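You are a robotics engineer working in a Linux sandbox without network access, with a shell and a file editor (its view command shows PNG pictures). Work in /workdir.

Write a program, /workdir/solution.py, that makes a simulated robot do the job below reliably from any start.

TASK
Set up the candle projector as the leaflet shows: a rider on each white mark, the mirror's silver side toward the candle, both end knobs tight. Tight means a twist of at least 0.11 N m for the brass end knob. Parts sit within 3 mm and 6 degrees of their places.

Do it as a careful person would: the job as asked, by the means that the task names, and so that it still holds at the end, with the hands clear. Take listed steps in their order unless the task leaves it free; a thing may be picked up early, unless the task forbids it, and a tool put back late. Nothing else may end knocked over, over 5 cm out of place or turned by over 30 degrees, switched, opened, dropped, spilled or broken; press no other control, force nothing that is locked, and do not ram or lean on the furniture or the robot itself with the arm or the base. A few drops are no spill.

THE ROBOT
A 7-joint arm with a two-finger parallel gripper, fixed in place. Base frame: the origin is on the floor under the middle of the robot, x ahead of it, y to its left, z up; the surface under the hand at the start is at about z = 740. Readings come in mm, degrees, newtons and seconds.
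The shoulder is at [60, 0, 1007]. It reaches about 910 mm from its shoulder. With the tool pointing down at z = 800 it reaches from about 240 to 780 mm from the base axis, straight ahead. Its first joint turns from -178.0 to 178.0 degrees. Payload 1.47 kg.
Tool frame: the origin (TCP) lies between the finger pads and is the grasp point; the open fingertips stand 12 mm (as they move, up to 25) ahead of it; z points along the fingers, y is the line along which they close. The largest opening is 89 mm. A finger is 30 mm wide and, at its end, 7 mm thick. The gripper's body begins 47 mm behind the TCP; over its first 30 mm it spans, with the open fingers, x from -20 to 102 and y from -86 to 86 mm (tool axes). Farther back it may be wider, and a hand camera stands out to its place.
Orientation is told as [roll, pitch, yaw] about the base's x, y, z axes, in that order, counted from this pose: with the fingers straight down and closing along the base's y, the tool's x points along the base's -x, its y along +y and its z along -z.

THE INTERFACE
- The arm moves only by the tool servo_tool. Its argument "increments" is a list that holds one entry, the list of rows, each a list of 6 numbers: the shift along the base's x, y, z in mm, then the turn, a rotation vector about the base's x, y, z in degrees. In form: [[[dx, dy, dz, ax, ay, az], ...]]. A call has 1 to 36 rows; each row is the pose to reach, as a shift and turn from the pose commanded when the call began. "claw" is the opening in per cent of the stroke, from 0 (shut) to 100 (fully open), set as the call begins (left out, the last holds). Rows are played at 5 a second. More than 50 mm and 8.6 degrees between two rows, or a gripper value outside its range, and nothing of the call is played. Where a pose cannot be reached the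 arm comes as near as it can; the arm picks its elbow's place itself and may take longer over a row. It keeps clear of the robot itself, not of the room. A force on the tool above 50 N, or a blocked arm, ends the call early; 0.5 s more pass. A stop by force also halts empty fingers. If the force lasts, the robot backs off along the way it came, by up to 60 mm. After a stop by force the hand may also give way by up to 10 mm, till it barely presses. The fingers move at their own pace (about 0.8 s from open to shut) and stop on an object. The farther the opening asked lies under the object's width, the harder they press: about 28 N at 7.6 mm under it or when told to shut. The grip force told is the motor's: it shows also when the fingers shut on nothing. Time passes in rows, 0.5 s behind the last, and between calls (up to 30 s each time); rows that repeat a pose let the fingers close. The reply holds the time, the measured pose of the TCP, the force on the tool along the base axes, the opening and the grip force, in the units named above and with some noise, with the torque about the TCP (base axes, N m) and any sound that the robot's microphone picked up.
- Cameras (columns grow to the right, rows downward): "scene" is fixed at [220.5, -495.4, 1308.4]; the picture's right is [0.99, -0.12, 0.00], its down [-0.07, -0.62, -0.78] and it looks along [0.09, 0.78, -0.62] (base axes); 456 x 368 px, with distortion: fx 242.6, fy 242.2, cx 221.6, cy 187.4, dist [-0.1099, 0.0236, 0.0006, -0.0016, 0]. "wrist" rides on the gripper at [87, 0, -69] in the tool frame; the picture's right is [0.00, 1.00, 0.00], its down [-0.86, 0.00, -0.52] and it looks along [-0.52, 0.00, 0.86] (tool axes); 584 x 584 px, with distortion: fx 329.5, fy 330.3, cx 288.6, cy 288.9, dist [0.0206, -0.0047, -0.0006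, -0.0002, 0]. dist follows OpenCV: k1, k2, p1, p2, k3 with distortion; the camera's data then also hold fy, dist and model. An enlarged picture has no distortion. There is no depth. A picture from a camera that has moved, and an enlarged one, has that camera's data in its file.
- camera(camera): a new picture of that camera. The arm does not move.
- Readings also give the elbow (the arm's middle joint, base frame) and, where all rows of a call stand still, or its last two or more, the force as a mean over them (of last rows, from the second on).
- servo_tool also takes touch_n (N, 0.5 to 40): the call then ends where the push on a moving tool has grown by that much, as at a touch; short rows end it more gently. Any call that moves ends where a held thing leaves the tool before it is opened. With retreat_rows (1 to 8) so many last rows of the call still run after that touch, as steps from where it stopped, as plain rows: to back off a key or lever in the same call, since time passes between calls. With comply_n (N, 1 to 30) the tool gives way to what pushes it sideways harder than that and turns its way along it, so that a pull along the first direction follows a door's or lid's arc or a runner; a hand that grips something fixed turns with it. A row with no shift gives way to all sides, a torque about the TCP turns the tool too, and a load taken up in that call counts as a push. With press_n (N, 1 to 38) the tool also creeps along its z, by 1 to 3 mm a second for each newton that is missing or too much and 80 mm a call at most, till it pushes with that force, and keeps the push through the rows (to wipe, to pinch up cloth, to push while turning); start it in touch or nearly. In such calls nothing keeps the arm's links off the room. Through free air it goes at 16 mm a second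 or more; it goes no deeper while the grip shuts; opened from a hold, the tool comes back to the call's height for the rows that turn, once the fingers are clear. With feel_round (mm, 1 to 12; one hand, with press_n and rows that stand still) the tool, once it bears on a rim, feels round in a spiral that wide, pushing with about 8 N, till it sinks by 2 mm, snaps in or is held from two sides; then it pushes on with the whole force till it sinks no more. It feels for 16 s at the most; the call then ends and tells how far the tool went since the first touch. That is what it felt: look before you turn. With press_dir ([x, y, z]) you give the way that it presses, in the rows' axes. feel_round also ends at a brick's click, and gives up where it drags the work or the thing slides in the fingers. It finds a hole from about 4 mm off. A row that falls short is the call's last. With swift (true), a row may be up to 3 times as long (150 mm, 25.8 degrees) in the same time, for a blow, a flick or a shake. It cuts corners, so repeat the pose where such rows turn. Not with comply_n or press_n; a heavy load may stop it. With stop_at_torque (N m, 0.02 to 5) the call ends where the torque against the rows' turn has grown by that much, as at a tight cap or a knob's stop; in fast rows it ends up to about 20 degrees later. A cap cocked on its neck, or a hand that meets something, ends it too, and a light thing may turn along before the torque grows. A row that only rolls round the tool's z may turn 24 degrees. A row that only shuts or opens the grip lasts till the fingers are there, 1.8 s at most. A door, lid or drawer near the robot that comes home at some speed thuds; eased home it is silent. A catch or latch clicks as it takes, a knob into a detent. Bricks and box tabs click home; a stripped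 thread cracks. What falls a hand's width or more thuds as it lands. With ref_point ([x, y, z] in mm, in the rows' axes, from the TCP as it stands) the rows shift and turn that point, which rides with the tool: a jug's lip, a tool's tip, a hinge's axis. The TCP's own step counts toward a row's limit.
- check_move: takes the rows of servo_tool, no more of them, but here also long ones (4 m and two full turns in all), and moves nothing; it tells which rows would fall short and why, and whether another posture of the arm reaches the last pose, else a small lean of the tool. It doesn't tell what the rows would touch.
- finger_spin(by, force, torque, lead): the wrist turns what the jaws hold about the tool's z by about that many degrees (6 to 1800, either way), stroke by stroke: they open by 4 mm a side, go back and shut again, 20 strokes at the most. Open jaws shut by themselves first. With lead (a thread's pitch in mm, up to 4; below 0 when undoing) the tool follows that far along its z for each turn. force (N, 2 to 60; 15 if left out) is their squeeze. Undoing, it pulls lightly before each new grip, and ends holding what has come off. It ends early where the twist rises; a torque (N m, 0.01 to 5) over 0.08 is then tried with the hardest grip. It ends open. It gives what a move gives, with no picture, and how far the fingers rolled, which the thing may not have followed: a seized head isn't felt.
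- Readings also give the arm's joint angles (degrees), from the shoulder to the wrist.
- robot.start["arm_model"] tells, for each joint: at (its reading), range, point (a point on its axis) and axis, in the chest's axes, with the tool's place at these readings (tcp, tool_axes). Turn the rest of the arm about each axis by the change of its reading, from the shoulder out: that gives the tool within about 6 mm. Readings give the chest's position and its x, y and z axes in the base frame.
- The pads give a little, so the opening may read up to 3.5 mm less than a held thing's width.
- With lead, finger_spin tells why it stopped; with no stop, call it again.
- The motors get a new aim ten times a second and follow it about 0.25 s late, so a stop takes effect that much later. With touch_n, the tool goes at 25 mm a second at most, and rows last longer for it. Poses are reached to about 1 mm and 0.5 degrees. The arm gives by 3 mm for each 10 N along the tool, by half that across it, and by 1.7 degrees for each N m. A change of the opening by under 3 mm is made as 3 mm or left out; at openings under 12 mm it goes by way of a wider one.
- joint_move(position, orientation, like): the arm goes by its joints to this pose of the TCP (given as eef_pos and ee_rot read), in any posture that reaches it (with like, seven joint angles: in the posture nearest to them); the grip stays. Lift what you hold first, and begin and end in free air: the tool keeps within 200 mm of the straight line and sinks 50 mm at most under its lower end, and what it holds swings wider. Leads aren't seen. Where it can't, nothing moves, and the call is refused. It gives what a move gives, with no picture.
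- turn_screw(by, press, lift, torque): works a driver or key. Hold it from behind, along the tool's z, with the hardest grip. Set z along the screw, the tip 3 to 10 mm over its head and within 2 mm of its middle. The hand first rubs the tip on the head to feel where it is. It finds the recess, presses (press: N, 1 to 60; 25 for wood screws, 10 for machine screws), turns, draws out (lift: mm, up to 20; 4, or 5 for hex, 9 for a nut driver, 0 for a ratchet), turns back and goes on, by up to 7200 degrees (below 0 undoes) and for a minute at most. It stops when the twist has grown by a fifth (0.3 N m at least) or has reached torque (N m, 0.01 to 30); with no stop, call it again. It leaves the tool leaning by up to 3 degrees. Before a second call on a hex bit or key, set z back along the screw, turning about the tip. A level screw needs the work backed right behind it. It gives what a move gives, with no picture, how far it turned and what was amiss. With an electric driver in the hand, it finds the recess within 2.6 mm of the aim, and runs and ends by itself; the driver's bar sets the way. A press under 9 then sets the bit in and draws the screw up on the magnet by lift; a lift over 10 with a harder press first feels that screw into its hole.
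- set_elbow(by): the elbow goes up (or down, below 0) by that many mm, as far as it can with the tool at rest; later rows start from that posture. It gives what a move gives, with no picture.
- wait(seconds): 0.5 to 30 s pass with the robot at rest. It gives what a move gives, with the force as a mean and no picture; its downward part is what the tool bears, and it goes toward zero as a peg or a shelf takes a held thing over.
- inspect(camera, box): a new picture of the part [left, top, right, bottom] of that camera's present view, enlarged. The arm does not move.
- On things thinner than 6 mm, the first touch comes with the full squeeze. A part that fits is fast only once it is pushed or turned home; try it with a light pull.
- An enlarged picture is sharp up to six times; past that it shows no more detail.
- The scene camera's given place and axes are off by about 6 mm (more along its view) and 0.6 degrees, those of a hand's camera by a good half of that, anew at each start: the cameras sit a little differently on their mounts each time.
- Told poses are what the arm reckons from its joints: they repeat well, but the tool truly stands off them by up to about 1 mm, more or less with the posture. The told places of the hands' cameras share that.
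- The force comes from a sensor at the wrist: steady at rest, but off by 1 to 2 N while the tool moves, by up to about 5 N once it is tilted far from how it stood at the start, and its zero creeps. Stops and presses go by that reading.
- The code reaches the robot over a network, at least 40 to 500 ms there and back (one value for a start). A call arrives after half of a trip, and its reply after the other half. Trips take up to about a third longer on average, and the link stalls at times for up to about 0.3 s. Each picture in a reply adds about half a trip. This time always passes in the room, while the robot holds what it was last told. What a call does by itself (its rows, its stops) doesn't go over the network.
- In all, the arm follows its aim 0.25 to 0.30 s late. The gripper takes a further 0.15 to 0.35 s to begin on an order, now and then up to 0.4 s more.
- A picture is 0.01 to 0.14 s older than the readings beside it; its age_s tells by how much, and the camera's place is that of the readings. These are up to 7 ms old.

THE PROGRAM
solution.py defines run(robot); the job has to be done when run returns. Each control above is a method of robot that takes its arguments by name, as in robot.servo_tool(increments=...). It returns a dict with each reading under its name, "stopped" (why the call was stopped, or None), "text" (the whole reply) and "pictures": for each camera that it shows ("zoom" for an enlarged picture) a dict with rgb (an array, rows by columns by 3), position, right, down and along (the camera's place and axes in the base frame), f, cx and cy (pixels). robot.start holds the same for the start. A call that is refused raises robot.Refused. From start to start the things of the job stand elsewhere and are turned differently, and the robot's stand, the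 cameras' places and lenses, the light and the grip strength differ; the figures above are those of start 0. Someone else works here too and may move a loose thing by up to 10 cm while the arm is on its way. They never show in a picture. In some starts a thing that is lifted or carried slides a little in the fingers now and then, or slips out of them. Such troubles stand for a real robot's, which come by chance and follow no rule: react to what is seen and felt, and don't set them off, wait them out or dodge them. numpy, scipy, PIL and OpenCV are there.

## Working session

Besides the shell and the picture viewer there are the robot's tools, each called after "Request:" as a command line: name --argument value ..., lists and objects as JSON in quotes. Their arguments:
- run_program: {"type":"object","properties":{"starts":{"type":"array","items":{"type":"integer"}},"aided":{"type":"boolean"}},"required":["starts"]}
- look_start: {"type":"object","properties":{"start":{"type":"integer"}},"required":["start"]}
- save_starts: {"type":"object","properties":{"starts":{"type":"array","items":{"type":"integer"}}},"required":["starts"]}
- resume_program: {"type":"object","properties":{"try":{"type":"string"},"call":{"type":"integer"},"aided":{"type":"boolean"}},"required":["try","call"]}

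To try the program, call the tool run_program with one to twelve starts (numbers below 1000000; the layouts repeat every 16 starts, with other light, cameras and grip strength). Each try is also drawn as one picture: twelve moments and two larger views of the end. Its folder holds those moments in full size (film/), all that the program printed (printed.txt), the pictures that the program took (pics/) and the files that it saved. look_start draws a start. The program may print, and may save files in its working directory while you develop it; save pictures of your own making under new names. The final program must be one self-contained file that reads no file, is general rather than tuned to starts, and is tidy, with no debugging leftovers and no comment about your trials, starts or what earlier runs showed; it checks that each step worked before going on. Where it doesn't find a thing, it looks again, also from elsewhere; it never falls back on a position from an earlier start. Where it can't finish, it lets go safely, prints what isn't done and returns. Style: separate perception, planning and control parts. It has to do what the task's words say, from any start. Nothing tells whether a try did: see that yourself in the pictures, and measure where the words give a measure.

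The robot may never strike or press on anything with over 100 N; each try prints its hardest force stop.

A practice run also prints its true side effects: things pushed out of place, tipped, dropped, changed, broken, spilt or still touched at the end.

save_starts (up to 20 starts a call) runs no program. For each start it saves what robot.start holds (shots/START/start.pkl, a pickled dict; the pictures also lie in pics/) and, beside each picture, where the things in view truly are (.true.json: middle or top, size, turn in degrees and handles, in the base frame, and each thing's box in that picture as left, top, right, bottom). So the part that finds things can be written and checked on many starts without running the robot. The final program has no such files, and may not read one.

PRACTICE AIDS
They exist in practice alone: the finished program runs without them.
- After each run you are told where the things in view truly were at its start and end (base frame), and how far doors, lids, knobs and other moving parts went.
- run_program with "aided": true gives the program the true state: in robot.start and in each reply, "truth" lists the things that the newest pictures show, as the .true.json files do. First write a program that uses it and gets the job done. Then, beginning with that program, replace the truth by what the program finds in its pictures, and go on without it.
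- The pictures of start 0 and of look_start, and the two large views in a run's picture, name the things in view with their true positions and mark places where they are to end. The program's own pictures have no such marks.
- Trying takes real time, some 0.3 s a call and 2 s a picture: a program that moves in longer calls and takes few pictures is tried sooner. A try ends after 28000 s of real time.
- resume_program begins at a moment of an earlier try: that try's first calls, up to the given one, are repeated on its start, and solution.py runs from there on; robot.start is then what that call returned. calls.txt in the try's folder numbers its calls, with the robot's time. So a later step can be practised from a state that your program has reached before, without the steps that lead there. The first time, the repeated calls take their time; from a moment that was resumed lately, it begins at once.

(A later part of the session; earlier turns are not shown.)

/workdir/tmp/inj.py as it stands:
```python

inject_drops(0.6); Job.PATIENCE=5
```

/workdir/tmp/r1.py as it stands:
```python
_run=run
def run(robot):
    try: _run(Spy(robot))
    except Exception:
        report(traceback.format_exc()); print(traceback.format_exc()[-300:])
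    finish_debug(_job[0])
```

```bash
cd /workdir && cat src/d_planning.py; cat tmp/dbg.py
```

```text
# ======================================================================================
# Planning
# ======================================================================================

FINGER_ROOM = 12.0
BACK_OFF = 55.0


def leaning(heading, tilt):
    """Tool axes with the camera on the heading's side and the fingers tilted toward that side."""
    return rot(np.multiply.outer(heading, Z)) @ rot(np.multiply.outer(-np.asarray(tilt), Y)) @ np.diag([1.0, -1, -1])


def backed_off(tool, distance=BACK_OFF):
    return tool @ pose(-distance * Z)


def raised(body, poses, floor):
    """The poses moved straight up until the body is above the floor."""
    return pose(np.multiply.outer(np.maximum(floor - lowest(body, poses), 0), Z)) @ poses


def through(*stops):
    return np.concatenate([line(a, b) for a, b in zip(stops, stops[1:]) if norm(difference(a, b)) > 0.01] or [stops[-1:]])


@dataclass
class Grasps:
    """Tool poses in a part's frame, the part's width between the fingers, and how poorly each one holds."""
    poses: np.ndarray
    widths: np.ndarray
    costs: np.ndarray

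    def __getitem__(self, which):
        return Grasps(self.poses[which], self.widths[which], self.costs[which])


@cache
def grasps_of(kind):
    found = []
    for grip in kind.grips:
        headings = (0, 180) if kind.symmetry > 180 else (0,)
        heading, tilt, side, deep = grid(headings, np.arange(-180, 180, 10), steps(12, 4), np.arange(-8, 23, 2)).T
        R, tip = leaning(heading + grip.turn, tilt), tip_depth(grip.width)
        poses = pose((grip.bottom + grip.top) / 2 * Z, R) @ pose(np.outer(side, X) + np.outer(deep - tip, Z))
        face = grid(steps(grip.half_breadth, 2), (0,), np.arange(grip.bottom + 0.5, grip.top)) @ rot(Z * grip.turn).T
        on_pad = (face - poses[:, None, :3, 3]) @ R
        touched = (abs(on_pad[..., 0]) < 13) & (on_pad[..., 2] < tip - 1) & (on_pad[..., 2] > tip - 32)
        weights = touched / np.maximum(touched.sum(1, keepdims=True), 1)
        centre = weights @ face
        spread = np.sqrt(np.sum(weights * norm(face - centre[:, None]) ** 2, axis=1))
        covered = np.max(touched * (tip - on_pad[..., 2]), axis=1)
        costs = (grip.cost + (3 / np.clip(spread, 0.1, 8)) ** 2 + (norm(centre[:, :2]) / 10) ** 2 + (side / 25) ** 2
                 + (5 / np.clip(covered, 0.1, 20)) ** 2 + (np.sum(weights * on_pad[..., 0], axis=1) / 12) ** 2)
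        keep = (spread > 1.6) & (covered > 5)
        keep[keep] = hand_boxes(grip.width + 3).gaps(poses[keep], kind.shape.bulk) > 1
        for turn in np.arange(0, kind.symmetry, 15) if kind.symmetry and not grip.half_breadth else (0,):
            found.append((turned(Z * turn) @ poses[keep], np.full(keep.sum(), grip.width), costs[keep]))
    return Grasps(*map(np.concatenate, zip(*found)))


@dataclass
class Transfer:
    """A way to move a part: the grasp, the part's pose where it is taken, and its resting pose if it cannot go
    straight to its goal."""
    grasp: np.ndarray
    width: float
    source: np.ndarray
    stopover: np.ndarray = None


class Planner:
    SIGHT = unit(np.array([0, -0.25, 1]))
    STEEPEST = 72.0
    AWKWARD = 9.0

    def __init__(self, kinematics, scene):
        self.kinematics, self.scene = kinematics, scene

    def vantage(self, joints, point, distance, heading=None, tilt=16.0):
        """A tool pose from which the hand's camera has the point in full view."""
        headings, tilts = grid(np.arange(0, 360, 15) + (heading or 0), tilt + steps(30, 10)).T
        R, mount, hand = leaning(headings, tilts), self.scene.mount, hand_boxes(HAND_STROKE)
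        poses = pose(point - R @ (mount[:3, 3] + distance * mount[:3, :3] @ self.SIGHT), R)
        poses = raised(hand, poses, self.scene.ceiling(poses[:, :3, 3]) + 15)
        postures, cost = self.kinematics.solve(poses)
        cost += 10.0 * (hand.gaps(poses, self.scene.obstacles()) < 10)
        cost += ((tilts - tilt) / 20) ** 2 + abs(postures - joints).max(1) / 300
        if heading is not None:
            cost += (wrapped(headings - heading) / 30) ** 2
        if cost.min() >= 10:
            raise Trouble('there is no place to look from')
        return poses[cost.argmin()]

    def posture(self, tool):
        joints, strain = self.kinematics.solve(tool[None])
        if np.isinf(strain[0]):
            raise Trouble('a pose is out of reach')
        return joints[0]

    def route(self, start, joints, goal, body):
        """Up, across above everything, and down again, turning the way that the joints allow."""
        posture, joints = self.posture(goal), self.kinematics.follow(start[None], joints)[0][0]
        count = int(max(norm(goal[:3, 3] - start[:3, 3]) / 40, abs(posture - joints).max() / 6)) + 2
        share = np.linspace(0, 1, count)[:, None]
        turns = self.kinematics.forward(joints + share * (posture - joints))[0][:, :3, :3]
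        ends = [rot_vector(T[:3, :3] @ R.T) for T, R in ((start, turns[0]), (goal, turns[-1]))]
        turns = rot((1 - share) * ends[0] + share * ends[1]) @ turns
        across = pose((1 - share) * start[:3, 3] + share * goal[:3, 3], turns)
        return through(start, *raised(body, across, self.scene.ceiling(across[:, :3, 3])), goal)

    def leap(self, start, joints, goal, body):
        """Poses above start and goal between which a move by the joints is clear, and the last one's posture."""
        floor, obstacles = self.scene.ceiling([start[:3, 3], goal[:3, 3]]), self.scene.obstacles()
        for extra in (15, 45, 90):
            ends = raised(body, np.array([start, goal]), floor + extra)
            postures, strain = self.kinematics.solve(ends[1:])
            first = joints + np.diff(self.kinematics.follow(np.array([start, ends[0]]), joints)[0], axis=0)
            path = self.kinematics.forward(first + np.linspace(0, 1, 25)[:, None] * (postures - first))[0]
            if np.isfinite(strain[0]) and body.gaps(path, obstacles).min() > 20 and lowest(body, path).min() > floor:
                return ends[0], ends[1], postures[0]
        return None

    def ease(self, part, T, grasps, least_gap=1.2):
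        """For each grasp and each variant of the part's pose T, what it costs to have the hand there."""
        tools = part.kind.variants(T) @ grasps.poses[:, None]
        tilts = angle_between(tools[..., :3, 2], -Z)
        cost = np.where(tilts < self.STEEPEST, (tilts / 40) ** 2, np.inf)
        obstacles = self.scene.obstacles(part).near(T[:3, 3], 330)
        for width, (room, distance) in product(set(grasps.widths), ((0, 0), (1, 0), (1, 20), (1, 45))):
            live = np.isfinite(cost) & (grasps.widths == width)[:, None]
            hand = hand_boxes(width + FINGER_ROOM) if room else finger_boxes(width)
            gaps = hand.gaps(backed_off(tools[live], distance), obstacles, 7.0)
            cost[live] += np.where(gaps > least_gap, 1.5 * (1 - gaps / 7) ** 2, np.inf)
        live = np.isfinite(cost)
        if live.any():
            turns = tools[live][:, :3, :3].round(3) + 0.0
            _, first, back = np.unique(turns, axis=0, return_index=True, return_inverse=True)
            cost[live] += self.reach(tools[live][first])[back.ravel()]
        for tool in part.shunned:
            cost += 5 * (norm(difference(tools, tool) * (2, 2, 2, 1, 1, 1)) < 30)
        return cost

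    def reach(self, tools):
        """The strain of standing at each pose, backed off from it, and lifted above it."""
        joints, strain = self.kinematics.solve(tools)
        for other in (shifted(tools, -8 * Z), backed_off(tools), shifted(tools, 90 * Z)):
            live = np.isfinite(strain)
            if live.any():
                near, good = self.kinematics.follow(other[live], joints[live], rounds=6)
                strain[live] = np.where(good, np.maximum(strain[live], self.kinematics.strain(near)), np.inf)
        return strain

    def link(self, part, source, goal, grasps):
        """The cost of the easiest way to take the part at source and leave it at goal, and that way."""
        upright = [angle_between((part.kind.variants(T) @ grasps.poses[:, None])[..., :3, 2], -Z).min(1) < self.STEEPEST
                   for T in (source, goal)]
        grasps = grasps[upright[0] & upright[1]]
        taking = self.ease(part, source, grasps)
        possible = np.isfinite(taking.min(1))
        grasps, taking = grasps[possible], taking[possible]
        leaving = self.ease(part, goal, grasps)
        total = grasps.costs + taking.min(1) + leaving.min(1)
        for k in np.argsort(total)[:min(np.isfinite(total).sum(), 40)]:
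            ends = part.kind.variants(source)[taking[k].argmin()], part.kind.variants(goal)[leaving[k].argmin()]
            if np.isfinite(self.reach(np.array(ends) @ grasps.poses[k])).all():
                return total[k], Transfer(grasps.poses[k], grasps.widths[k], ends[0])
        return np.inf, None

    def transfer(self, part, goal):
        """Tries the firmest grasps first, then all, and then a way by a stopover."""
        grasps = grasps_of(part.kind)
        cost, plan = self.link(part, part.pose, goal, grasps[grasps.costs < np.percentile(grasps.costs, 12)])
        if cost > grasps.costs.min() + 3:
            cost, plan = self.link(part, part.pose, goal, grasps)
        options = [(cost, plan)]
        if cost > self.AWKWARD:
            grasps = grasps[::3]
            for stopover in self.stopovers(part):
                first, plan = self.link(part, part.pose, stopover, grasps)
                if plan:
                    plan.stopover = stopover
                    second, _ = self.link(part, stopover, goal, grasps)
                    nearer = angle_between(stopover[:3, 2], Z) < angle_between(part.pose[:3, 2], Z) - 20
                    options.append((first + min(second, 30 if nearer else np.inf), plan))
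                    if options[-1][0] < self.AWKWARD:
                        break
        cost, plan = min(options, key=lambda option: option[0])
        return plan if np.isfinite(cost) else None

    def free_spot(self, part):
        """The freest spot on the trays' middle lines, which have no holes."""
        scene = self.scene
        spots = np.vstack([apply(T, grid(steps(160, 20), (0,), (TRAY_TOP,))) for _, T in scene.trays])
        room = (scene.part_boxes(part) + RAIL.bulk.at(scene.rail)).distances(spots + 8 * Z).min(0)
        return spots[(np.minimum(room, 110) - abs(norm(spots - scene.shoulder) - 560) / 6).argmax()]

    def stopovers(self, part):
        """Resting poses at the free spot, the steadiest first."""
        kind, spot, others = part.kind, self.free_spot(part), self.scene.part_boxes(part)
        outward = bearing(spot - self.scene.shoulder)
        for rest in sorted(kind.rests, key=lambda rest: apply(kind.resting(rest), kind.shape.middle)[2]):
            for yaw in (0, 90, 180, 270) if kind.symmetry or rest not in (UPRIGHT, UPSIDE_DOWN) else (0,):
                T = pose(spot, rot(Z * (outward + yaw))) @ kind.resting(rest)
                if kind.shape.bulk.gaps(T[None], others)[0] > 4:
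                    yield T

    def clearing(self, part):
        """A way to move a part to the free spot, turned as little as can be."""
        for stopover in sorted(self.stopovers(part), key=lambda T: angle_between(T[2, :3], part.pose[2, :3]) // 20):
            _, plan = self.link(part, part.pose, stopover, grasps_of(part.kind)[::3])
            if plan:
                plan.stopover = stopover
                return plan
        raise Trouble(f'the {part.kind.name} cannot be moved out of the way')

    def parking(self, part, held, width):
        """Where to leave a held part: in a resting pose if there is one within reach, else just as it is held."""
        options = [self.leaving(part, held, width, T) for T in self.stopovers(part)]
        cost, rest = min(options, key=lambda option: option[0], default=(np.inf, None))
        if np.isfinite(cost):
            return rest
        spot = self.free_spot(part)
        tool = pose(spot, leaning(bearing(spot - self.scene.shoulder) + 180, 0))
        return raised(finger_boxes(width) + part.kind.shape.bulk.at(held), tool, spot[2]) @ held

    def leaving(self, part, held, width, goal):
        """The cost of leaving the held part at its goal, and the easiest variant of that pose."""
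        cost = self.ease(part, goal, Grasps(inv(held)[None], np.array([width]), np.zeros(1)), 0.0)[0]
        return cost.min(), part.kind.variants(goal)[cost.argmin()]

    def twisting(self, knob, seated):
        """A way to take a knob that leaves room down to its seat, and how far the hand can swing either way."""
        grasps, variants = grasps_of(knob.kind), knob.kind.variants(knob.pose)
        grasps = grasps[(grasps.costs < 2.5) & (angle_between(grasps.poses[:, :3, 2], -Z) < 55)]
        ease, reaches = self.ease(knob, shifted(knob.pose, (seated - knob.pose)[2, 3] * Z), grasps), (1, 2, 3)
        cost = np.array([np.max([np.roll(ease, k, axis=1) for k in range(-reach, reach + 1)], axis=0)
                         + grasps.costs[:, None] + 4 / reach for reach in reaches])
        if np.isinf(cost.min()):
            raise Trouble('the hand cannot turn the knob')
        reach, k, variant = np.unravel_index(cost.argmin(), cost.shape)
        return Transfer(grasps.poses[k], grasps.widths[k], variants[variant]), reaches[reach] * 360 / len(variants)

import pickle, time as _time, traceback
np.set_printoptions(suppress=True,precision=2,linewidth=200)
_F=[None]; _N=[0]; _T=[0.0]
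def report(*a):
    if _F[0] is None: _F[0]=open('log.txt','w')
    print(f'[{_N[0]} {_T[0]:.0f}s]',*[np.round(x,2) if isinstance(x,(float,np.floating)) else x for x in a],file=_F[0],flush=True)
class Spy:
    def __init__(s,r): s.r=r; s.start=r.start; s.Refused=r.Refused; s.F=open('arm.txt','w')
    def __getattr__(s,name):
        def call(**k):
            try: rep=getattr(s.r,name)(**k)
            except s.r.Refused as e:
                print('REFUSED',name,e,file=s.F,flush=True); raise
            _N[0]+=1
            if 'eef_pos' in rep:
                _T[0]=rep['time']
                extra=[l for l in rep['text'].split('\n') if not l.startswith(('time','eef','ee_rot','wrist_','grip','joint','elbow','chest','mean'))]
                o={a:b for a,b in k.items() if a not in('increments','position','orientation','like')}
                inc=k.get('increments')
                print(_N[0],name[:5],(len(inc[0]),np.round(inc[0][-1],1).tolist()) if inc else '',{a:np.round(np.array(b,float),2).tolist() for a,b in o.items()} or '',rep['eef_pos'],rep['ee_rot'],'F',rep['wrist_force'],'T',rep['wrist_torque'],'w',rep['grip_width'],'q',np.round(rep['joint angles']).astype(int).tolist(),extra or '',file=s.F,flush=True)
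            return rep
        return call
def _draw(v,items):
    im=np.ascontiguousarray(v.rgb[...,::-1])
    for sh,T,bl,col in items:
        for u in v.project(v.contour(sh,T,bl)[0]): cv2.circle(im,tuple((u*16).astype(int)),14,col,-1,cv2.LINE_AA,4)
    return im
_fit=fit; _best=best_fit; _last=[None,[]]; _rec=[]; _depth=[0]
def _name(shape): return next((k.name for k in KIT if k.shape is shape),'rail')
def _log(shape,T,R,s,views,slack,blockers,axes,n=1):
    v=views[0]
    if len(views)==1 and not v.distortion.any():
        if _last[0] is not v: _last[:]=[v,[]]; cv2.imwrite(f'r{_N[0]:04d}.jpg',v.rgb[...,::-1],[1,96])
        if _last[1] and _last[1][-1][0] is shape and norm(difference(_last[1][-1][1],T)[3:])>90: return
        _last[1].append((shape,R))
        d=np.r_[(apply(R,shape.middle)-apply(T,shape.middle))@axes,difference(T,R)[3:]@axes]
        report('   fit',_name(shape),f'{s:.2f}',d,f'x{n}' if n>1 else '')
        _rec.append((_N[0],_name(shape),T,R,dict(f=v.focus[0],fy=v.focus[1],cx=v.centre[0],cy=v.centre[1]),v.place,v.tool,v.hand.poses,v.hand.halves,v.white,slack,blockers.poses,blockers.halves,axes))
def fit(shape,T,views,slack,reach=3.0,blockers=Boxes(),axes=np.eye(3)):
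    R,s=_fit(shape,T,views,slack,reach,blockers,axes)
    if _depth[0]: _depth[0]+=1
    else: _log(shape,T,R,s,views,slack,blockers,axes)
    return R,s
def best_fit(shape,starts,views,slack,reach,blockers=Boxes(),axes=np.eye(3),**k):
    _depth[0]=1; R,s=_best(shape,starts,views,slack,reach,blockers,axes,**k); n=_depth[0]-1; _depth[0]=0
    _log(shape,starts[0],R,s,views,slack,blockers,axes,n); return R,s
_wide=Camera.wide; _views=[]
def _w(self):
    v=_wide(self); v.n=_N[0]; v.opening=self.arm.opening; cv2.imwrite(f'w{_N[0]:04d}.png',v.rgb[...,::-1]); _views.append((_N[0],v.place,v.tool,self.arm.opening)); return v
Camera.wide=_w
_job=[None]; _init=Job.__init__
def _i(self,robot): _init(self,robot); _job[0]=self
Job.__init__=_i
def note_seek(survey,part,views,sure):
    report('seek',part.kind.name,len(views),sure,*((part.middle.round(),part.pose[2,:3]) if part.sure else ()))
    dump_scene(_job[0],f'seek{_N[0]}.scene'); v=views[0]
    pickle.dump((survey.scene.parts.index(part),dict(f=v.focus[0],fy=v.focus[1],cx=v.centre[0],cy=v.centre[1],dist=v.distortion),[(v.n,v.place,v.tool,v.opening) for v in views]),open(f'seek{_N[0]}.pkl','wb'))
def inject_drops(chance,most=1,seed=None,early=0.8):
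    rng=np.random.default_rng(seed); carry=Hand.carry; count={}
    def dropping(self,goal):
        arm,load=self.arm,self.load
        if rng.random()<chance and count.get(load.part,0)<most:
            count[load.part]=count.get(load.part,0)+1
            route=self.planner.route(arm.aim,arm.joints,goal@inv(load.held),hand_boxes(load.width)+load.bulk)
            way=np.cumsum(norm(np.diff(np.r_[[arm.aim],route][:,:3,3],axis=0)))
            k=int(np.searchsorted(way,rng.uniform(0,min(130,way[-1])) if rng.random()<early else rng.uniform(0,way[-1])))
            report('INJECT',load.part.kind.name,k,len(route),apply(route[k]@load.held,load.part.kind.shape.middle))
            if k: arm.play(route[:k])
            arm.play(route[np.minimum(np.arange(k,k+2),len(route)-1)],load.width+14); arm.rest(); arm.grip(0); self.check(False)
        carry(self,goal)
    Hand.carry=dropping
def finish_debug(job):
    pickle.dump((_rec,_views),open('fits.pkl','wb')); report('cpu',_time.process_time())
def dump_scene(job,f='scene.pkl'):
    sc=job.scene
    pickle.dump((sc.table,sc.mount,sc.white,sc.rail,[(TRAYS.index(a),b) for a,b in sc.trays],[(p.kind.name,p.pose,p.fitted) for p in sc.parts],[None if s.part is None else sc.parts.index(s.part) for s in job.seats],[(p.trace,p.sure) for p in sc.parts],[s.tight for s in job.seats]),open(f,'wb'))
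def load_scene(job,f):
    sc=job.scene; N={k.name:k for k in KIT}
    sc.table,sc.mount,sc.white,sc.rail,tr,ps,se,ex,ti=pickle.load(open(f,'rb'))
    sc.trays=[(TRAYS[i],T) for i,T in tr]; sc.parts=[Part(N[n],T,f) for n,T,f in ps]
    for s,i,t in zip(job.seats,se,ti): s.part=None if i is None else sc.parts[i]; s.tight=t
    for p,(a,b) in zip(sc.parts,ex): p.trace,p.sure=a,b
def resumed(robot,layout,scene_file):
    spy=Spy(robot); st=pickle.load(open(f'/workdir/shots/{layout}/start.pkl','rb'))
    now=robot.wait(seconds=0.5); pic=robot.camera(camera='wrist')['pictures']['wrist']
    spy.start={**st,**now,'pictures':{'wrist':pic,'scene':st['pictures']['scene']}}
    job=Job(spy); load_scene(job,scene_file); return job
```

Request:
run_program --starts '[]'

```text
refused: 1 to 12 whole numbers below 1000000
```

```bash
cd /workdir && echo "
inject_drops(0.2); Job.PATIENCE=6" > tmp/inj.py && ./build.sh tmp/dbg.py tmp/inj.py tmp/r1.py && rm -rf tmp/src_025 && cp -r src tmp/src_025 && cat src/b_models.py
```

```text
# ======================================================================================
# Models of the kit and of the hand
# ======================================================================================
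# A part's frame has its origin under its foot, z up, and x along the rail once it is fitted.

class Shape:
    """A rigid thing made of boxes and upright cylinders, with points sampled on its edges and faces."""

    def __init__(self, spacing=2.5):
        self.spacing = spacing
        self.boxes, self.cylinders, self.edge_rows, self.face_rows = Boxes(), [], [], []

    def add_edge(self, points, tangents, normal_a, normal_b, rounding=0.0, shade=0.0):
        """shade is +1 or -1 for a marking that is brighter or darker on the left of its tangent."""
        columns = [np.broadcast_to(c, np.shape(points)) for c in (points, tangents, normal_a, normal_b)]
        self.edge_rows.append(np.hstack(columns + [np.tile([rounding, shade], (len(points), 1))]))

    def add_segment(self, a, b, *look):
        n = max(int(norm(b - a) / self.spacing), 2)
        self.add_edge(a + np.outer((np.arange(n) + 1) / (n + 1), b - a), unit(b - a), *look)

    def add_face(self, points, normals, painted=True):
        self.face_rows.append(np.hstack([points, np.broadcast_to(normals, points.shape),
                                         np.full((len(points), 1), painted)]))

    def box(self, half_x, half_y, bottom, top, rounding=0.5, x=0.0, y=0.0):
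        middle, half = np.array([x, y, (bottom + top) / 2]), np.array([half_x, half_y, (top - bottom) / 2])
        self.boxes += Boxes(pose([middle]), half[None])
        for k in range(3):
            u, v, w = np.roll(np.eye(3), -k, axis=0)
            for a, b in product((-1, 1), repeat=2):
                centre = middle + (a * v + b * w) * half
                self.add_segment(centre - u * half, centre + u * half, a * v, b * w, rounding)
            spread = grid(*[np.linspace(-1, 1, int(d @ half / self.spacing) + 4)[1:-1] for d in (v, w)])
            for a in (-1, 1):
                self.add_face(middle + (a * u + spread @ [v, w]) * half, a * u)
        return self

    def circle(self, radius):
        n = max(int(2 * np.pi * radius / self.spacing * 1.5), 12)
        return rot(np.outer(np.arange(n) * 360 / n, Z)) @ X

    def cylinder(self, radius, bottom, top, rounding=0.2, x=0.0):
        self.cylinders.append((x * X, radius, bottom, top))
        out = self.circle(radius)
        for height, up in ((bottom, -Z), (top, Z)):
            self.add_edge(x * X + radius * out + height * Z, np.cross(Z, out), up, out, rounding)
            self.add_face(x * X + max(radius - 1.5, 0) * out[::2] + height * Z, up)
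        for height in np.arange(bottom + 2, top - 1, 2 * self.spacing):
            self.add_face(x * X + radius * out[::2] + height * Z, out[::2])
        return self

    def rectangle(self, half_x, half_y, height, shade, x=0.0, y=0.0):
        corners = np.array([(x + a * half_x, y + b * half_y, height) for a, b in ((-1, -1), (1, -1), (1, 1), (-1, 1))])
        for a, b in zip(corners, np.roll(corners, -1, axis=0)):
            self.add_segment(a, b, Z, Z, 0.0, shade)
        return self

    def ring(self, radius, centre, normal):
        """The rim of a round hole or window."""
        out = self.circle(radius) @ (np.eye(3) if normal[2] else np.array([Y, Z, X]))
        self.add_edge(centre + radius * out, np.cross(normal, out), normal, normal)
        self.face_rows = [rows[(rows[:, 3:6] @ normal < 0.9) | (norm(rows[:, :3] - centre) > radius + 0.4)]
                          for rows in self.face_rows]
        return self

    def window(self, side):
        """The round pane in a frame's side, which does not have the frame's colour."""
        centre = np.array([4 * side, 0, 40.5])
        self.ring(20, centre, side * X).add_face(centre + grid((0,), steps(9, 3), steps(9, 3)), side * X, False)
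        return self

    @cached_property
    def edges(self):
        """Edge samples, less those where two pieces of the shape meet."""
        rows = np.vstack(self.edge_rows)
        return rows[~self.contains(rows[:, :3] + 0.3 * rows[:, 6:9]) & ~self.contains(rows[:, :3] + 0.3 * rows[:, 9:12])
                    | self.contains(rows[:, :3] + 0.3 * (rows[:, 6:9] + rows[:, 9:12]))]

    @cached_property
    def faces(self):
        return np.random.default_rng(0).permutation(np.vstack(self.face_rows))

    @cached_property
    def bulk(self):
        """Boxes that enclose the shape."""
        spans = [((c[0] - r, c[0] + r), (-r, r), (bottom, top)) for c, r, bottom, top in self.cylinders]
        return self.boxes + Boxes.spanning(*spans) if spans else self.boxes

    @cached_property
    def middle(self):
        return (self.edges[:, :3].min(0) + self.edges[:, :3].max(0)) / 2

    @cached_property
    def radius(self):
        return norm(self.edges[:, :3] - self.middle).max()

    def contains(self, points):
        inside = (abs(points - self.boxes.poses[:, None, :3, 3]) < self.boxes.halves[:, None] + 0.01).all(2).any(0)
        for centre, radius, bottom, top in self.cylinders:
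            inside |= (norm((points - centre)[:, :2]) < radius + 0.01) & (points[:, 2] > bottom) & (points[:, 2] < top)
        return inside

    def hides(self, eye, points, grow=-0.45):
        hidden, ray = self.boxes.hide(eye, points, grow), eye - points + 1e-9
        for centre, radius, bottom, top in self.cylinders:
            flat = (points - centre)[:, :2]
            a, b = np.sum(ray[:, :2] ** 2, 1), np.sum(ray[:, :2] * flat, 1)
            root = np.sqrt(np.maximum(b * b - a * (np.sum(flat ** 2, 1) - (radius + grow) ** 2), 0))
            low, high = np.sort((np.array([[bottom - grow], [top + grow]]) - points[:, 2]) / ray[:, 2], axis=0)
            hidden |= np.maximum(np.maximum((-b - root) / a, low), 0) < np.minimum(np.minimum((root - b) / a, high), 1)
        return hidden

    def contour(self, eye, stride=1):
        """Edge points seen from the eye: places, tangents, shades, and outward directions for those on the outline."""
        rows = self.edges[::stride]
        points, tangents, a, b, (rounding, shade) = *np.split(rows[:, :12], 4, axis=1), rows[:, 12:].T
        sight = unit(eye - points)
        facing_a, facing_b = np.sum(a * sight, 1), np.sum(b * sight, 1)
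        across = unit(np.cross(tangents, sight))
        outward = across * (np.sign(np.sum(across * (a + b), 1)) * (np.minimum(facing_a, facing_b) < 0.04))[:, None]
        points = points + rounding[:, None] * (np.where(outward.any(1)[:, None], outward, unit(a + b)) - a - b)
        rows = [np.hstack([points, tangents, outward, shade[:, None]])[np.maximum(facing_a, facing_b) > 0.15]]
        for centre, radius, bottom, top in self.cylinders:
            flat = (eye - centre)[:2]
            if norm(flat) > 1.5 * radius and top - bottom > 4:
                heights = np.linspace(bottom + 1.5, top - 1.5, int(1.5 * (top - bottom) / self.spacing / stride))
                for side in (-1, 1):
                    out = rot(Z * (bearing(flat) + side * np.degrees(np.arccos(radius / norm(flat))))) @ X
                    rows.append(np.hstack([centre + radius * out + np.outer(heights, Z),
                                           np.tile([*Z, *out, 0], (len(heights), 1))]))
        rows = np.vstack(rows)
        rows = rows[~self.hides(eye, rows[:, :3])]
        beyond = rows[:, :3] + 1.2 * rows[:, 6:9]
        rows[self.hides(eye, beyond + 0.5 * (beyond - eye), 0.0), 6:9] = 0
        return rows[:, :3], rows[:, 3:6], rows[:, 9], rows[:, 6:9]

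    def surface(self, eye, stride=1):
        """Face points seen from the eye, their normals, and which of them have the thing's colour."""
        rows = self.faces[::stride]
        rows = rows[np.sum(rows[:, 3:6] * unit(eye - rows[:, :3]), 1) > 0.3]
        rows = rows[~self.hides(eye, rows[:, :3])]
        return rows[:, :3], rows[:, 3:6], rows[:, 6] > 0


RAIL_TOP, STUD_TOP, STUD_X = 34.0, 45.0, 229.0
MARKS_X = (np.arange(6) - 2.5) * 72.0
TRAY_TOP = 24.0


def with_marks(shape):
    for x in MARKS_X:
        shape.rectangle(20.1, 17.6, RAIL_TOP, 1, x=x)
    return shape


def rail_shape():
    """The red foot lies toward -x."""
    shape = with_marks(Shape(5.0).box(245, 20, 14, RAIL_TOP, 1.0))
    for x in (-STUD_X, STUD_X):
        shape.box(16, 55, 0, 14, 1.5, x=x).cylinder(2.9, RAIL_TOP, STUD_TOP, 0.8, x=x)
    return shape


def rider_shape():
    shape = Shape().box(20, 28, 12, 32).rectangle(5.7, 5.7, 32, -1)
    return shape.box(20, 3.75, 0, 12, y=24.25).box(20, 3.75, 0, 12, y=-24.25)


def peg_shape():
    return Shape().box(3.5, 3.5, 0, 1.5, 0.1).box(5, 5, 1.5, 16, 0.1)


def holder_shape():
    return peg_shape().cylinder(8, 16, 36).box(9, 29, 36, 53).rectangle(4.3, 25.5, 53, -1)


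def cup_shape():
    return peg_shape().cylinder(8, 16, 39).cylinder(16, 39, 40).cylinder(11.5, 40, 52).ring(9.2, 52 * Z, Z)


def knob_shape():
    return Shape().cylinder(12.85, 5, 18).cylinder(7, 0, 5).ring(3.7, 18 * Z, Z).ring(3.7, 0 * Z, -Z)


def candle_shape():
    shape = Shape().cylinder(7.9, 0, 36.2, 2.2).cylinder(0.7, 36.2, 42, 0.0)
    shape.face_rows = shape.face_rows[:-3]
    return shape


def mirror_shape():
    """The silver side is the +x side."""
    return Shape().box(4, 25, 0, 68, 0.8).window(1)


def frame_shape():
    return mirror_shape().window(-1)


def screen_shape():
    return Shape().box(3, 34, 18, 76, 0.8).box(4, 25, 0, 18, 0.8)


@dataclass(frozen=True)
class Paint:
    """A range of hue, saturation and brightness, counted against the rail's white marks.
    A finish that mirrors its surroundings shows its own colour only where it faces up."""
    hue: float
    hue_reach: float
    saturation: tuple
    brightness: tuple = (0.15, 9)
    mirrors: bool = False

    def share(self, hsv):
        hue, saturation, brightness = np.moveaxis(hsv, -1, 0)
        inside = np.minimum.reduce([(self.hue_reach - abs(wrapped(hue - self.hue))) / 4,
                                    (saturation - self.saturation[0]) / 0.08, (self.saturation[1] - saturation) / 0.08,
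                                    (brightness - self.brightness[0]) / 0.1, (self.brightness[1] - brightness) / 0.1])
        return np.clip(inside + 0.5, 0, 1).astype(np.float32)


WOOD = Paint(36, 9, (0.2, 0.5))
BRASS = Paint(42, 12, (0.48, 2))
WHITE = Paint(0, 360, (-1, 0.22), (0.45, 9))
ALUMINIUM = Paint(0, 360, (-1, 0.2), (0.45, 9), mirrors=True)

UPRIGHT, UPSIDE_DOWN, ON_FACE, ON_BACK, ON_SIDE = (0, 0, 0), (180, 0, 0), (0, 90, 0), (0, -90, 0), (90, 0, 0)


@dataclass(frozen=True)
class Grip:
    """Two opposite faces to take a part by: their bearing from its y axis, distance, half breadth and heights."""
    turn: float
    width: float
    half_breadth: float
    bottom: float
    top: float
    cost: float = 0.0


@dataclass(frozen=True, eq=False)
class Kind:
    """A kind of part. symmetry is the turn about its z that leaves it the same (0 if it is round),
    sunk how deep it stands in its hole in a tray, rests the turns in which it can lie still,
    and twins the half turns that leave it nearly the same."""
    name: str
    shape: Shape
    paint: Paint
    symmetry: float
    sunk: float
    rests: tuple
    grips: tuple
    twins: tuple = ()

    def resting(self, rest):
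        """The pose in which it rests on the plane z = 0, with its middle above the origin."""
        R = rot(rest)
        x, y, _ = R @ self.shape.middle
        return pose((-x, -y, -(self.shape.edges[:, :3] @ R[2]).min()), R)

    def yaws(self, rest):
        period = self.symmetry if rest in (UPRIGHT, UPSIDE_DOWN) else 360
        return np.arange(0, max(period, 1), 10.0 if self.shape.radius > 25 else 15.0)

    def variants(self, T):
        """All poses that look the same as T."""
        return T @ turned(np.outer(np.arange(0, 360, self.symmetry or 15), Z))

    def nearest(self, T, like):
        """The variant of T that is turned most like another pose."""
        variants = self.variants(T)
        return variants[norm(difference(variants, like)[:, 3:]).argmin()]


def half_turns(height, *axes):
    return tuple(turned_about(pose(), height * Z, 180 * axis) for axis in axes)


def plate(name, shape, paint, symmetry=180, grips=(Grip(0, 50, 4, 22, 68), Grip(90, 8, 25, 56, 68, 2.0))):
    rests, twins = (UPRIGHT, ON_FACE, ON_SIDE, UPSIDE_DOWN), half_turns(shape.middle[2], X)
    if symmetry > 180:
        rests, twins = rests + (ON_BACK,), half_turns(shape.middle[2], X, Y, Z)
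    return Kind(name, shape, paint, symmetry, 17, rests, grips, twins)


RIDER = Kind('rider', rider_shape(), ALUMINIUM, 180, 0, (UPRIGHT, UPSIDE_DOWN, ON_FACE, ON_SIDE),
             (Grip(0, 56, 20, 6, 32), Grip(90, 40, 28, 12, 32, 0.5)))
KNOB = Kind('end knob', knob_shape(), BRASS, 0, 0, (UPRIGHT, UPSIDE_DOWN, ON_FACE), (Grip(0, 26, 0, 5, 18),),
            half_turns(9, X))
HOLDER = Kind('slotted holder', holder_shape(), Paint(0, 360, (-1, 0.6), (-1, 0.34)), 180, 16,
              (UPRIGHT, ON_FACE, UPSIDE_DOWN, (124, 0, 0)), (Grip(0, 58, 9, 36, 53), Grip(90, 18, 29, 36, 53, 0.3)))
CUP = Kind('candle holder', cup_shape(), BRASS, 90, 16, (UPRIGHT, (0, 74, 0), UPSIDE_DOWN, (0, 110, 0)),
           (Grip(0, 23, 0, 41, 52),))
CANDLE = Kind('candle', candle_shape(), BRASS, 0, 17, (UPRIGHT, ON_FACE), (Grip(0, 16, 0, 14, 36),), half_turns(18, X))
MIRROR = plate('mirror', mirror_shape(), Paint(235, 25, (0.25, 2)), 360)
CONDENSER = plate('green condenser', frame_shape(), Paint(112, 38, (0.28, 2)))
SLIDE = plate('arrow slide', frame_shape(), Paint(51, 8, (0.5, 2)))
OBJECTIVE = plate('red objective', frame_shape(), Paint(3, 16, (0.42, 2)))
SCREEN = plate('white screen', screen_shape(), WHITE, grips=(Grip(0, 68, 3, 22, 76), Grip(90, 6, 34, 45, 76, 1.0)))

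KIT = {HOLDER: 5, MIRROR: 1, CONDENSER: 1, OBJECTIVE: 1, SLIDE: 1, CUP: 1, KNOB: 2, CANDLE: 1, RIDER: 6, SCREEN: 1}
LEAFLET = ((HOLDER, MIRROR), (CUP, CANDLE), (HOLDER, CONDENSER), (HOLDER, SLIDE), (HOLDER, OBJECTIVE), (HOLDER, SCREEN))

MARKS = with_marks(Shape(5.0))
RAIL = rail_shape()
TRAYS = [Shape(8.0).box(half_length, 85, 0, TRAY_TOP) for half_length in (210, 200)]

HAND_STROKE = 88.7


def tip_depth(opening):
    """How far the fingertips stand ahead of the tool's origin."""
    return float(np.interp(opening, (26, 40, 55, 70, HAND_STROKE), (25, 24, 21.8, 18.6, 11.6)))


def finger_boxes(opening):
    tip, spans = tip_depth(opening), []
    for side in (-1, 1):
        for half_x, inner, outer, near, far in ((15, 0, 7, 0, 41), (9.5, 0, 13, 10, 41), (14, 1, 24, 39, 56),
                                                (12, 4, 38, 49, 66), (8, 20, 50, 56, 90)):
            spans.append(((-half_x, half_x), side * (opening / 2 + np.array([inner, outer])), (tip - far, tip - near)))
    return Boxes.spanning(*spans)


PALM = Boxes.spanning(((-26, 26), (-52, 52), (-85, -47)), ((-38, 38), (-52, 52), (-160, -85)))
HAND_BACK = Boxes.spanning(((-57, -30), (-19, 19), (-123, -82)), ((70, 112), (-18, 18), (-102, -60)),
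                           ((30, 80), (-10, 10), (-128, -85)), ((-48, 48), (-48, 48), (-295, -160)))


def hand_boxes(opening):
    return finger_boxes(opening) + PALM + HAND_BACK


@dataclass(eq=False)
class Part:
    """A part on the bench. Its pose is None while it is in the hand or lost; a lost one was last at its trace.
    shunned are the tool poses in which taking it failed, and sure tells that it was just seen from several sides."""
    kind: Kind
    pose: np.ndarray = None
    fitted: bool = False
    trace: np.ndarray = None
    shunned: list = field(default_factory=list)
    sure: bool = False

    @property
    def middle(self):
        return apply(self.pose, self.kind.shape.middle)

    def lose(self, trace):
        self.pose, self.fitted, self.trace, self.shunned = None, False, trace, []


@dataclass(eq=False)
class Seat:
    """A place for a part of some kind: on the rail, or in the part of another seat. offset is the part's pose there,
    depth how far it sinks in on its way to it, and thread how much of that way it is screwed."""
    kind: Kind
    name: str
    offset: np.ndarray
    depth: float
    under: 'Seat' = None
    thread: float = 0.0
    part: Part = None
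    tight: bool = False
    attempts: int = 0

    @property
    def base(self):
        return self.under.base if self.under else self

    @property
    def filled(self):
        return self.part is not None and self.part.fitted

    @property
    def done(self):
        return self.filled and (self.tight or not self.thread)


def seats_of_leaflet():
    """All seats, in the order in which they are filled."""
    knobs = [Seat(KNOB, f'the knob at the {end} foot', pose((x, 0, RAIL_TOP)), 11, thread=6.3)
             for end, x in (('red', -STUD_X), ('black', STUD_X))]
    riders = [Seat(RIDER, f'the rider on mark {n}', pose((x, 0, RAIL_TOP - 12)), 12) for n, x in enumerate(MARKS_X, 1)]
    holders = [Seat(kind, f'the {kind.name} on mark {n}', pose(16.3 * Z), 16, rider)
               for n, ((kind, _), rider) in enumerate(zip(LEAFLET, riders), 1)]
    inserts = [Seat(kind, f'the {kind.name}', pose((40 if kind is CANDLE else 41) * Z), 12, holder)
               for (_, kind), holder in zip(LEAFLET, holders)]
    return knobs + riders + holders + inserts


@dataclass
class Scene:
    """What is known of the bench, and of the hand's camera."""
    table: float
    mount: np.ndarray
    shoulder: np.ndarray
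    white: np.ndarray = None
    rail: np.ndarray = None
    trays: list = field(default_factory=list)
    parts: list = field(default_factory=list)

    @property
    def bench(self):
        """A level frame under the rail's middle, with x pointing away from the robot."""
        across = self.rail[:3, 1]
        return pose(self.rail[:3, 3], rot(Z * bearing(across * np.sign(across @ (self.rail[:3, 3] - self.shoulder)))))

    def backdrop(self, depth=400.0, height=330.0):
        """The room behind the rail where the leaflet leans."""
        return Boxes.spanning(((0, depth), (-400, 400), (0, height))).at(self.bench @ pose(70 * X, rot(25 * Y)))

    def things(self):
        """The shape and the pose of every known thing, and the boxes that may hide it."""
        return ([(shape, T, self.solids()) for shape, T in self.trays + [(RAIL, self.rail)]]
                + [(p.kind.shape, p.pose, self.solids(p)) for p in self.parts if p.pose is not None])

    def part_boxes(self, *without):
        return sum((p.kind.shape.bulk.at(p.pose) for p in self.parts if p.pose is not None and p not in without), Boxes())

    def solids(self, *without):
        fixtures = self.trays + ([] if self.rail is None else [(RAIL, self.rail)])
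        return sum((shape.bulk.at(T) for shape, T in fixtures), self.part_boxes(*without))

    def obstacles(self, *without):
        """All that the hand must keep clear of."""
        boxes = self.solids(*without) + Boxes.spanning(((-1500, 1500), (-1500, 1500), (self.table - 50, self.table)))
        if self.rail is not None:
            boxes += self.backdrop()
        return boxes

    def region(self, centre=None, reach=0.0, cell=4.0):
        """A level grid of points around a centre, or else over the whole bench before the rail."""
        xs, ys = (np.arange(-420, 70, cell), steps(660, cell)) if centre is None else (steps(reach, cell),) * 2
        frame = self.bench if centre is None else pose((*centre[:2], self.table))
        return apply(frame, grid(xs, ys, (0,))).reshape(len(xs), len(ys), 3)

    def on_tray(self, points, margin=0.0):
        inside = np.zeros(len(points), bool)
        for shape, T in self.trays:
            inside |= (abs(apply(inv(T), points)[:, :2]) < shape.boxes.halves[0, :2] + margin).all(1)
        return inside

    def ceiling(self, path, reach=130.0):
        """A height that clears everything near the path, things not seen included."""
        corners = self.solids().corners()
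        near = norm(corners[:, None, :2] - np.reshape(path, (-1, 3))[:, :2]).min(1) < reach
        return max(self.table + 85, corners[near, 2].max(initial=0) + 15)

    def goal(self, seat):
        """The pose for a seat's part, with its x toward the black foot."""
        if seat.under is None:
            return self.rail @ seat.offset
        return seat.under.kind.nearest(seat.under.part.pose, self.rail) @ seat.offset

    def misfit(self, seat):
        """The shift and turn of a seat's part from its place, along the axes of the place."""
        goal, kind = self.goal(seat), seat.kind
        place = kind.nearest(goal, seat.part.pose)
        shift = seat.part.middle - apply(place, kind.shape.middle)
        turn = difference(place, seat.part.pose)[3:] @ goal[:3, :3] * (1, 1, kind.symmetry >= 180)
        return shift @ goal[:3, :3], turn

    def in_the_way(self, part, T):
        """The highest loose part that lies on this one, if this one is at T."""
        lifted, height = pose(np.outer((3, 12, 25), Z)) @ T, apply(T, part.kind.shape.middle)[2]
        others = [p for p in self.parts if p is not part and p.pose is not None and not p.fitted]
        above = [p for p in others if (T is not part.pose or p.middle[2] > height + 3)
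                 and part.kind.shape.bulk.gaps(lifted, p.kind.shape.bulk.at(p.pose)).min() < -2]
        return max(above, key=lambda p: p.middle[2], default=None)

    def move_rail(self, rail):
        for part in self.parts:
            if part.fitted:
                part.pose = rail @ inv(self.rail) @ part.pose
        self.rail = rail
```

Request:
run_program --starts '[28,33,34,35,36]'

```text
start 28: the program ran to its end; ended at 1899 s after 1070 calls; force stops 0; side effects: none; picture: runs/027_start28/film.png
truly, at the start (base frame, mm): optical rail middle [658.0, 198.0, 762.0], turned -90.0 degrees; rail rider middle [531.0, 598.0, 780.0], turned -90.0 degrees; rail rider middle [531.0, 528.0, 780.0], turned -90.0 degrees; rail rider middle [531.0, 458.0, 780.0], turned -90.0 degrees; rail rider middle [531.0, 388.0, 780.0], turned -90.0 degrees; rail rider middle [531.0, 318.0, 780.0], turned -90.0 degrees; rail rider middle [531.0, 248.0, 780.0], turned -90.0 degrees; brass candle holder middle [444.0, 363.0, 774.0], turned -90.0 degrees; beeswax stub middle [396.0, 266.0, 761.0], turned 25.0 degrees; slotted holder middle [361.0, 161.0, 749.0], turned -3.0 degrees; blue-backed mirror middle [533.0, -107.0, 781.0], turned -90.0 degrees; slotted holder middle [447.0, 53.0, 774.0], turned -90.0 degrees; green-framed condenser middle [533.0, 133.0, 781.0], turned -90.0 degrees; slotted holder middle [351.0, -11.0, 766.0], turned -103.0 degrees; arrow transparency middle [533.0, -187.0, 781.0], turned -90.0 degrees; slotted holder middle [447.0, -107.0, 774.0], turned -90.0 degrees
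truly, at the end (base frame, mm): optical rail middle [658.0, 198.0, 762.0], turned -90.0 degrees; rail rider middle [658.0, 17.0, 778.0], turned 90.0 degrees; rail rider middle [657.0, 90.0, 778.0], turned 90.0 degrees; rail rider middle [658.0, 162.0, 778.0], turned 89.0 degrees; rail rider middle [659.0, 307.0, 778.0], turned 88.0 degrees; rail rider middle [660.0, 378.0, 778.0], turned 90.0 degrees; rail rider middle [659.0, 234.0, 778.0], turned 90.0 degrees; brass candle holder middle [659.0, 306.0, 804.0], turned -93.0 degrees; beeswax stub middle [660.0, 307.0, 839.0], turned 53.0 degrees; slotted holder middle [660.0, 378.0, 804.0], turned -90.0 degrees; blue-backed mirror middle [661.0, 379.0, 853.0], turned -90.0 degrees; slotted holder middle [659.0, 234.0, 804.0], turned -90.0 degrees; green-framed condenser middle [660.0, 234.0, 853.0], turned -90.0 degrees; slotted holder middle [658.0, 90.0, 804.0], turned -90.0 degrees; arrow transparency middle [659.0, 161.0, 853.0], turned -90.0 degrees; slotted holder middle [658.0, 161.0, 804.0], turned 90.0 degrees
The projector is set up.

start 33: the program ran to its end; ended at 2103 s after 979 calls; force stops 0; side effects: none; picture: runs/027_start33/film.png
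truly, at the start (base frame, mm): optical rail middle [609.0, 248.0, 762.0], turned -90.0 degrees; rail rider middle [494.0, 652.0, 780.0], turned -91.0 degrees; rail rider middle [493.0, 582.0, 780.0], turned -91.0 degrees; rail rider middle [492.0, 512.0, 780.0], turned -91.0 degrees; rail rider middle [491.0, 442.0, 780.0], turned -91.0 degrees; rail rider middle [490.0, 372.0, 780.0], turned -91.0 degrees; rail rider middle [489.0, 302.0, 780.0], turned -91.0 degrees; brass candle holder middle [404.0, 418.0, 774.0], turned -91.0 degrees; beeswax stub middle [343.0, 251.0, 761.0], turned 75.0 degrees; slotted holder middle [397.0, 183.0, 774.0], turned -90.0 degrees; blue-backed mirror middle [483.0, -57.0, 781.0], turned -90.0 degrees; slotted holder middle [397.0, 103.0, 774.0], turned -90.0 degrees; green-framed condenser middle [483.0, 183.0, 781.0], turned -90.0 degrees; slotted holder middle [311.0, 57.0, 766.0], turned 34.0 degrees; arrow transparency middle [483.0, -137.0, 781.0], turned -90.0 degrees; slotted holder middle [340.0, -154.0, 766.0], turned -49.0 degrees
truly, at the end (base frame, mm): optical rail middle [609.0, 248.0, 762.0], turned -90.0 degrees; rail rider middle [609.0, 68.0, 778.0], turned 90.0 degrees; rail rider middle [609.0, 140.0, 778.0], turned 90.0 degrees; rail rider middle [610.0, 212.0, 778.0], turned 90.0 degrees; rail rider middle [610.0, 429.0, 778.0], turned 90.0 degrees; rail rider middle [609.0, 356.0, 778.0], turned 90.0 degrees; rail rider middle [610.0, 284.0, 778.0], turned 90.0 degrees; brass candle holder middle [609.0, 356.0, 804.0], turned -90.0 degrees; beeswax stub middle [609.0, 356.0, 839.0], turned -52.0 degrees; slotted holder middle [610.0, 429.0, 804.0], turned 90.0 degrees; blue-backed mirror middle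 [611.0, 429.0, 853.0], turned -90.0 degrees; slotted holder middle [610.0, 284.0, 804.0], turned 90.0 degrees; green-framed condenser middle [609.0, 284.0, 853.0], turned -90.0 degrees; slotted holder middle [610.0, 211.0, 804.0], turned 90.0 degrees; arrow transparency middle [610.0, 211.0, 853.0], turned 90.0 degrees; slotted holder middle [610.0, 68.0, 804.0], turned -90.0 degrees
The projector is set up.

start 34: the program ran to its end; ended at 2720 s after 1311 calls; force stops 0; side effects: none; picture: runs/027_start34/film.png
truly, at the start (base frame, mm): optical rail middle [461.0, 570.0, 762.0], turned 136.0 degrees; rail rider middle [77.0, 760.0, 780.0], turned -45.0 degrees; rail rider middle [127.0, 711.0, 780.0], turned -45.0 degrees; rail rider middle [176.0, 661.0, 780.0], turned -45.0 degrees; rail rider middle [226.0, 612.0, 780.0], turned -45.0 degrees; rail rider middle [275.0, 562.0, 780.0], turned -45.0 degrees; rail rider middle [325.0, 513.0, 780.0], turned -45.0 degrees; brass candle holder middle [182.0, 533.0, 774.0], turned -45.0 degrees; beeswax stub middle [199.0, 424.0, 761.0], turned 142.0 degrees; slotted holder middle [328.0, 375.0, 774.0], turned -45.0 degrees; blue-backed mirror middle [559.0, 266.0, 781.0], turned -45.0 degrees; slotted holder middle [385.0, 318.0, 774.0], turned -45.0 degrees; green-framed condenser middle [389.0, 436.0, 781.0], turned -45.0 degrees; slotted holder middle [492.0, 77.0, 766.0], turned -97.0 degrees; arrow transparency middle [615.0, 209.0, 781.0], turned -45.0 degrees; slotted holder middle [419.0, 156.0, 766.0], turned -99.0 degrees
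truly, at the end (base frame, mm): optical rail middle [461.0, 570.0, 762.0], turned 136.0 degrees; rail rider middle [383.0, 645.0, 778.0], turned -44.0 degrees; rail rider middle [330.0, 695.0, 778.0], turned -44.0 degrees; rail rider middle [487.0, 546.0, 778.0], turned 136.0 degrees; rail rider middle [539.0, 497.0, 778.0], turned 136.0 degrees; rail rider middle [435.0, 596.0, 778.0], turned 136.0 degrees; rail rider middle [591.0, 446.0, 778.0], turned -44.0 degrees; brass candle holder middle [539.0, 497.0, 804.0], turned 47.0 degrees; beeswax stub middle [539.0, 498.0, 839.0], turned -85.0 degrees; slotted holder middle [486.0, 546.0, 804.0], turned 136.0 degrees; blue-backed mirror middle [592.0, 446.0, 853.0], turned 137.0 degrees; slotted holder middle [435.0, 595.0, 804.0], turned -44.0 degrees; green-framed condenser middle [486.0, 545.0, 853.0], turned -44.0 degrees; slotted holder middle [330.0, 695.0, 804.0], turned -44.0 degrees; arrow transparency middle [435.0, 595.0, 853.0], turned -44.0 degrees; slotted holder middle [383.0, 645.0, 804.0], turned 136.0 degrees
Not done: the red objective.

start 35: the program ran to its end; ended at 1613 s after 802 calls; force stops 0; side effects: none; picture: runs/027_start35/film.png
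truly, at the start (base frame, mm): optical rail middle [361.0, 571.0, 762.0], turned -45.0 degrees; rail rider middle [-8.0, 769.0, 780.0], turned -44.0 degrees; rail rider middle [41.0, 720.0, 780.0], turned -44.0 degrees; rail rider middle [91.0, 671.0, 780.0], turned -44.0 degrees; rail rider middle [141.0, 622.0, 780.0], turned -44.0 degrees; rail rider middle [191.0, 573.0, 780.0], turned -44.0 degrees; rail rider middle [241.0, 524.0, 780.0], turned -44.0 degrees; brass candle holder middle [98.0, 542.0, 774.0], turned -44.0 degrees; beeswax stub middle [188.0, 401.0, 761.0], turned -149.0 degrees; slotted holder middle [218.0, 342.0, 766.0], turned -15.0 degrees; blue-backed mirror middle [488.0, 266.0, 781.0], turned -45.0 degrees; slotted holder middle [314.0, 318.0, 774.0], turned -45.0 degrees; green-framed condenser middle [318.0, 436.0, 781.0], turned -45.0 degrees; slotted holder middle [382.0, 132.0, 766.0], turned -64.0 degrees; arrow transparency middle [544.0, 209.0, 781.0], turned -45.0 degrees; slotted holder middle [284.0, 218.0, 766.0], turned -43.0 degrees
truly, at the end (base frame, mm): optical rail middle [361.0, 571.0, 762.0], turned -45.0 degrees; rail rider middle [489.0, 443.0, 778.0], turned -45.0 degrees; rail rider middle [438.0, 495.0, 778.0], turned 135.0 degrees; rail rider middle [387.0, 545.0, 778.0], turned 135.0 degrees; rail rider middle [234.0, 697.0, 778.0], turned 135.0 degrees; rail rider middle [285.0, 647.0, 778.0], turned -45.0 degrees; rail rider middle [336.0, 596.0, 778.0], turned 135.0 degrees; brass candle holder middle [285.0, 647.0, 804.0], turned 44.0 degrees; beeswax stub middle [221.0, 409.0, 748.0], turned -40.0 degrees; slotted holder middle [234.0, 697.0, 804.0], turned -45.0 degrees; blue-backed mirror middle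 [234.0, 698.0, 853.0], turned -45.0 degrees; slotted holder middle [336.0, 596.0, 804.0], turned 135.0 degrees; green-framed condenser middle [336.0, 596.0, 853.0], turned 135.0 degrees; slotted holder middle [489.0, 443.0, 804.0], turned -45.0 degrees; arrow transparency middle [387.0, 545.0, 853.0], turned -45.0 degrees; slotted holder middle [387.0, 545.0, 804.0], turned -45.0 degrees
Not done: the knob at the black foot, the candle.

start 36: the program ran to its end; ended at 2463 s after 1140 calls; force stops 0; side effects: none; picture: runs/027_start36/film.png
truly, at the start (base frame, mm): optical rail middle [629.0, 12.0, 762.0], turned -91.0 degrees; rail rider middle [481.0, 448.0, 780.0], turned -90.0 degrees; rail rider middle [481.0, 378.0, 780.0], turned -90.0 degrees; rail rider middle [481.0, 308.0, 780.0], turned -90.0 degrees; rail rider middle [481.0, 238.0, 780.0], turned -90.0 degrees; rail rider middle [481.0, 168.0, 780.0], turned -90.0 degrees; rail rider middle [481.0, 98.0, 780.0], turned -90.0 degrees; brass candle holder middle [394.0, 213.0, 774.0], turned -90.0 degrees; beeswax stub middle [344.0, 144.0, 761.0], turned -75.0 degrees; slotted holder middle [330.0, -2.0, 766.0], turned 57.0 degrees; blue-backed mirror middle [483.0, -257.0, 781.0], turned -90.0 degrees; slotted holder middle [397.0, -97.0, 774.0], turned -90.0 degrees; green-framed condenser middle [483.0, -17.0, 781.0], turned -90.0 degrees; slotted holder middle [302.0, -194.0, 766.0], turned 85.0 degrees; arrow transparency middle [483.0, -337.0, 781.0], turned -90.0 degrees; slotted holder middle [346.0, -273.0, 766.0], turned 88.0 degrees
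truly, at the end (base frame, mm): optical rail middle [629.0, 12.0, 762.0], turned -91.0 degrees; rail rider middle [626.0, -168.0, 778.0], turned 88.0 degrees; rail rider middle [627.0, -95.0, 778.0], turned 89.0 degrees; rail rider middle [629.0, -23.0, 778.0], turned 89.0 degrees; rail rider middle [630.0, 48.0, 778.0], turned 89.0 degrees; rail rider middle [632.0, 193.0, 778.0], turned 89.0 degrees; rail rider middle [631.0, 121.0, 778.0], turned 88.0 degrees; brass candle holder middle [631.0, 121.0, 804.0], turned -2.0 degrees; beeswax stub middle [632.0, 121.0, 839.0], turned -90.0 degrees; slotted holder middle [632.0, 193.0, 804.0], turned 90.0 degrees; blue-backed mirror middle [632.0, 192.0, 853.0], turned -90.0 degrees; slotted holder middle [630.0, 49.0, 804.0], turned -91.0 degrees; green-framed condenser middle [631.0, 49.0, 853.0], turned 89.0 degrees; slotted holder middle [629.0, -23.0, 804.0], turned -90.0 degrees; arrow transparency middle [629.0, -24.0, 853.0], turned 90.0 degrees; slotted holder middle [627.0, -95.0, 804.0], turned -91.0 degrees
The projector is set up.
```

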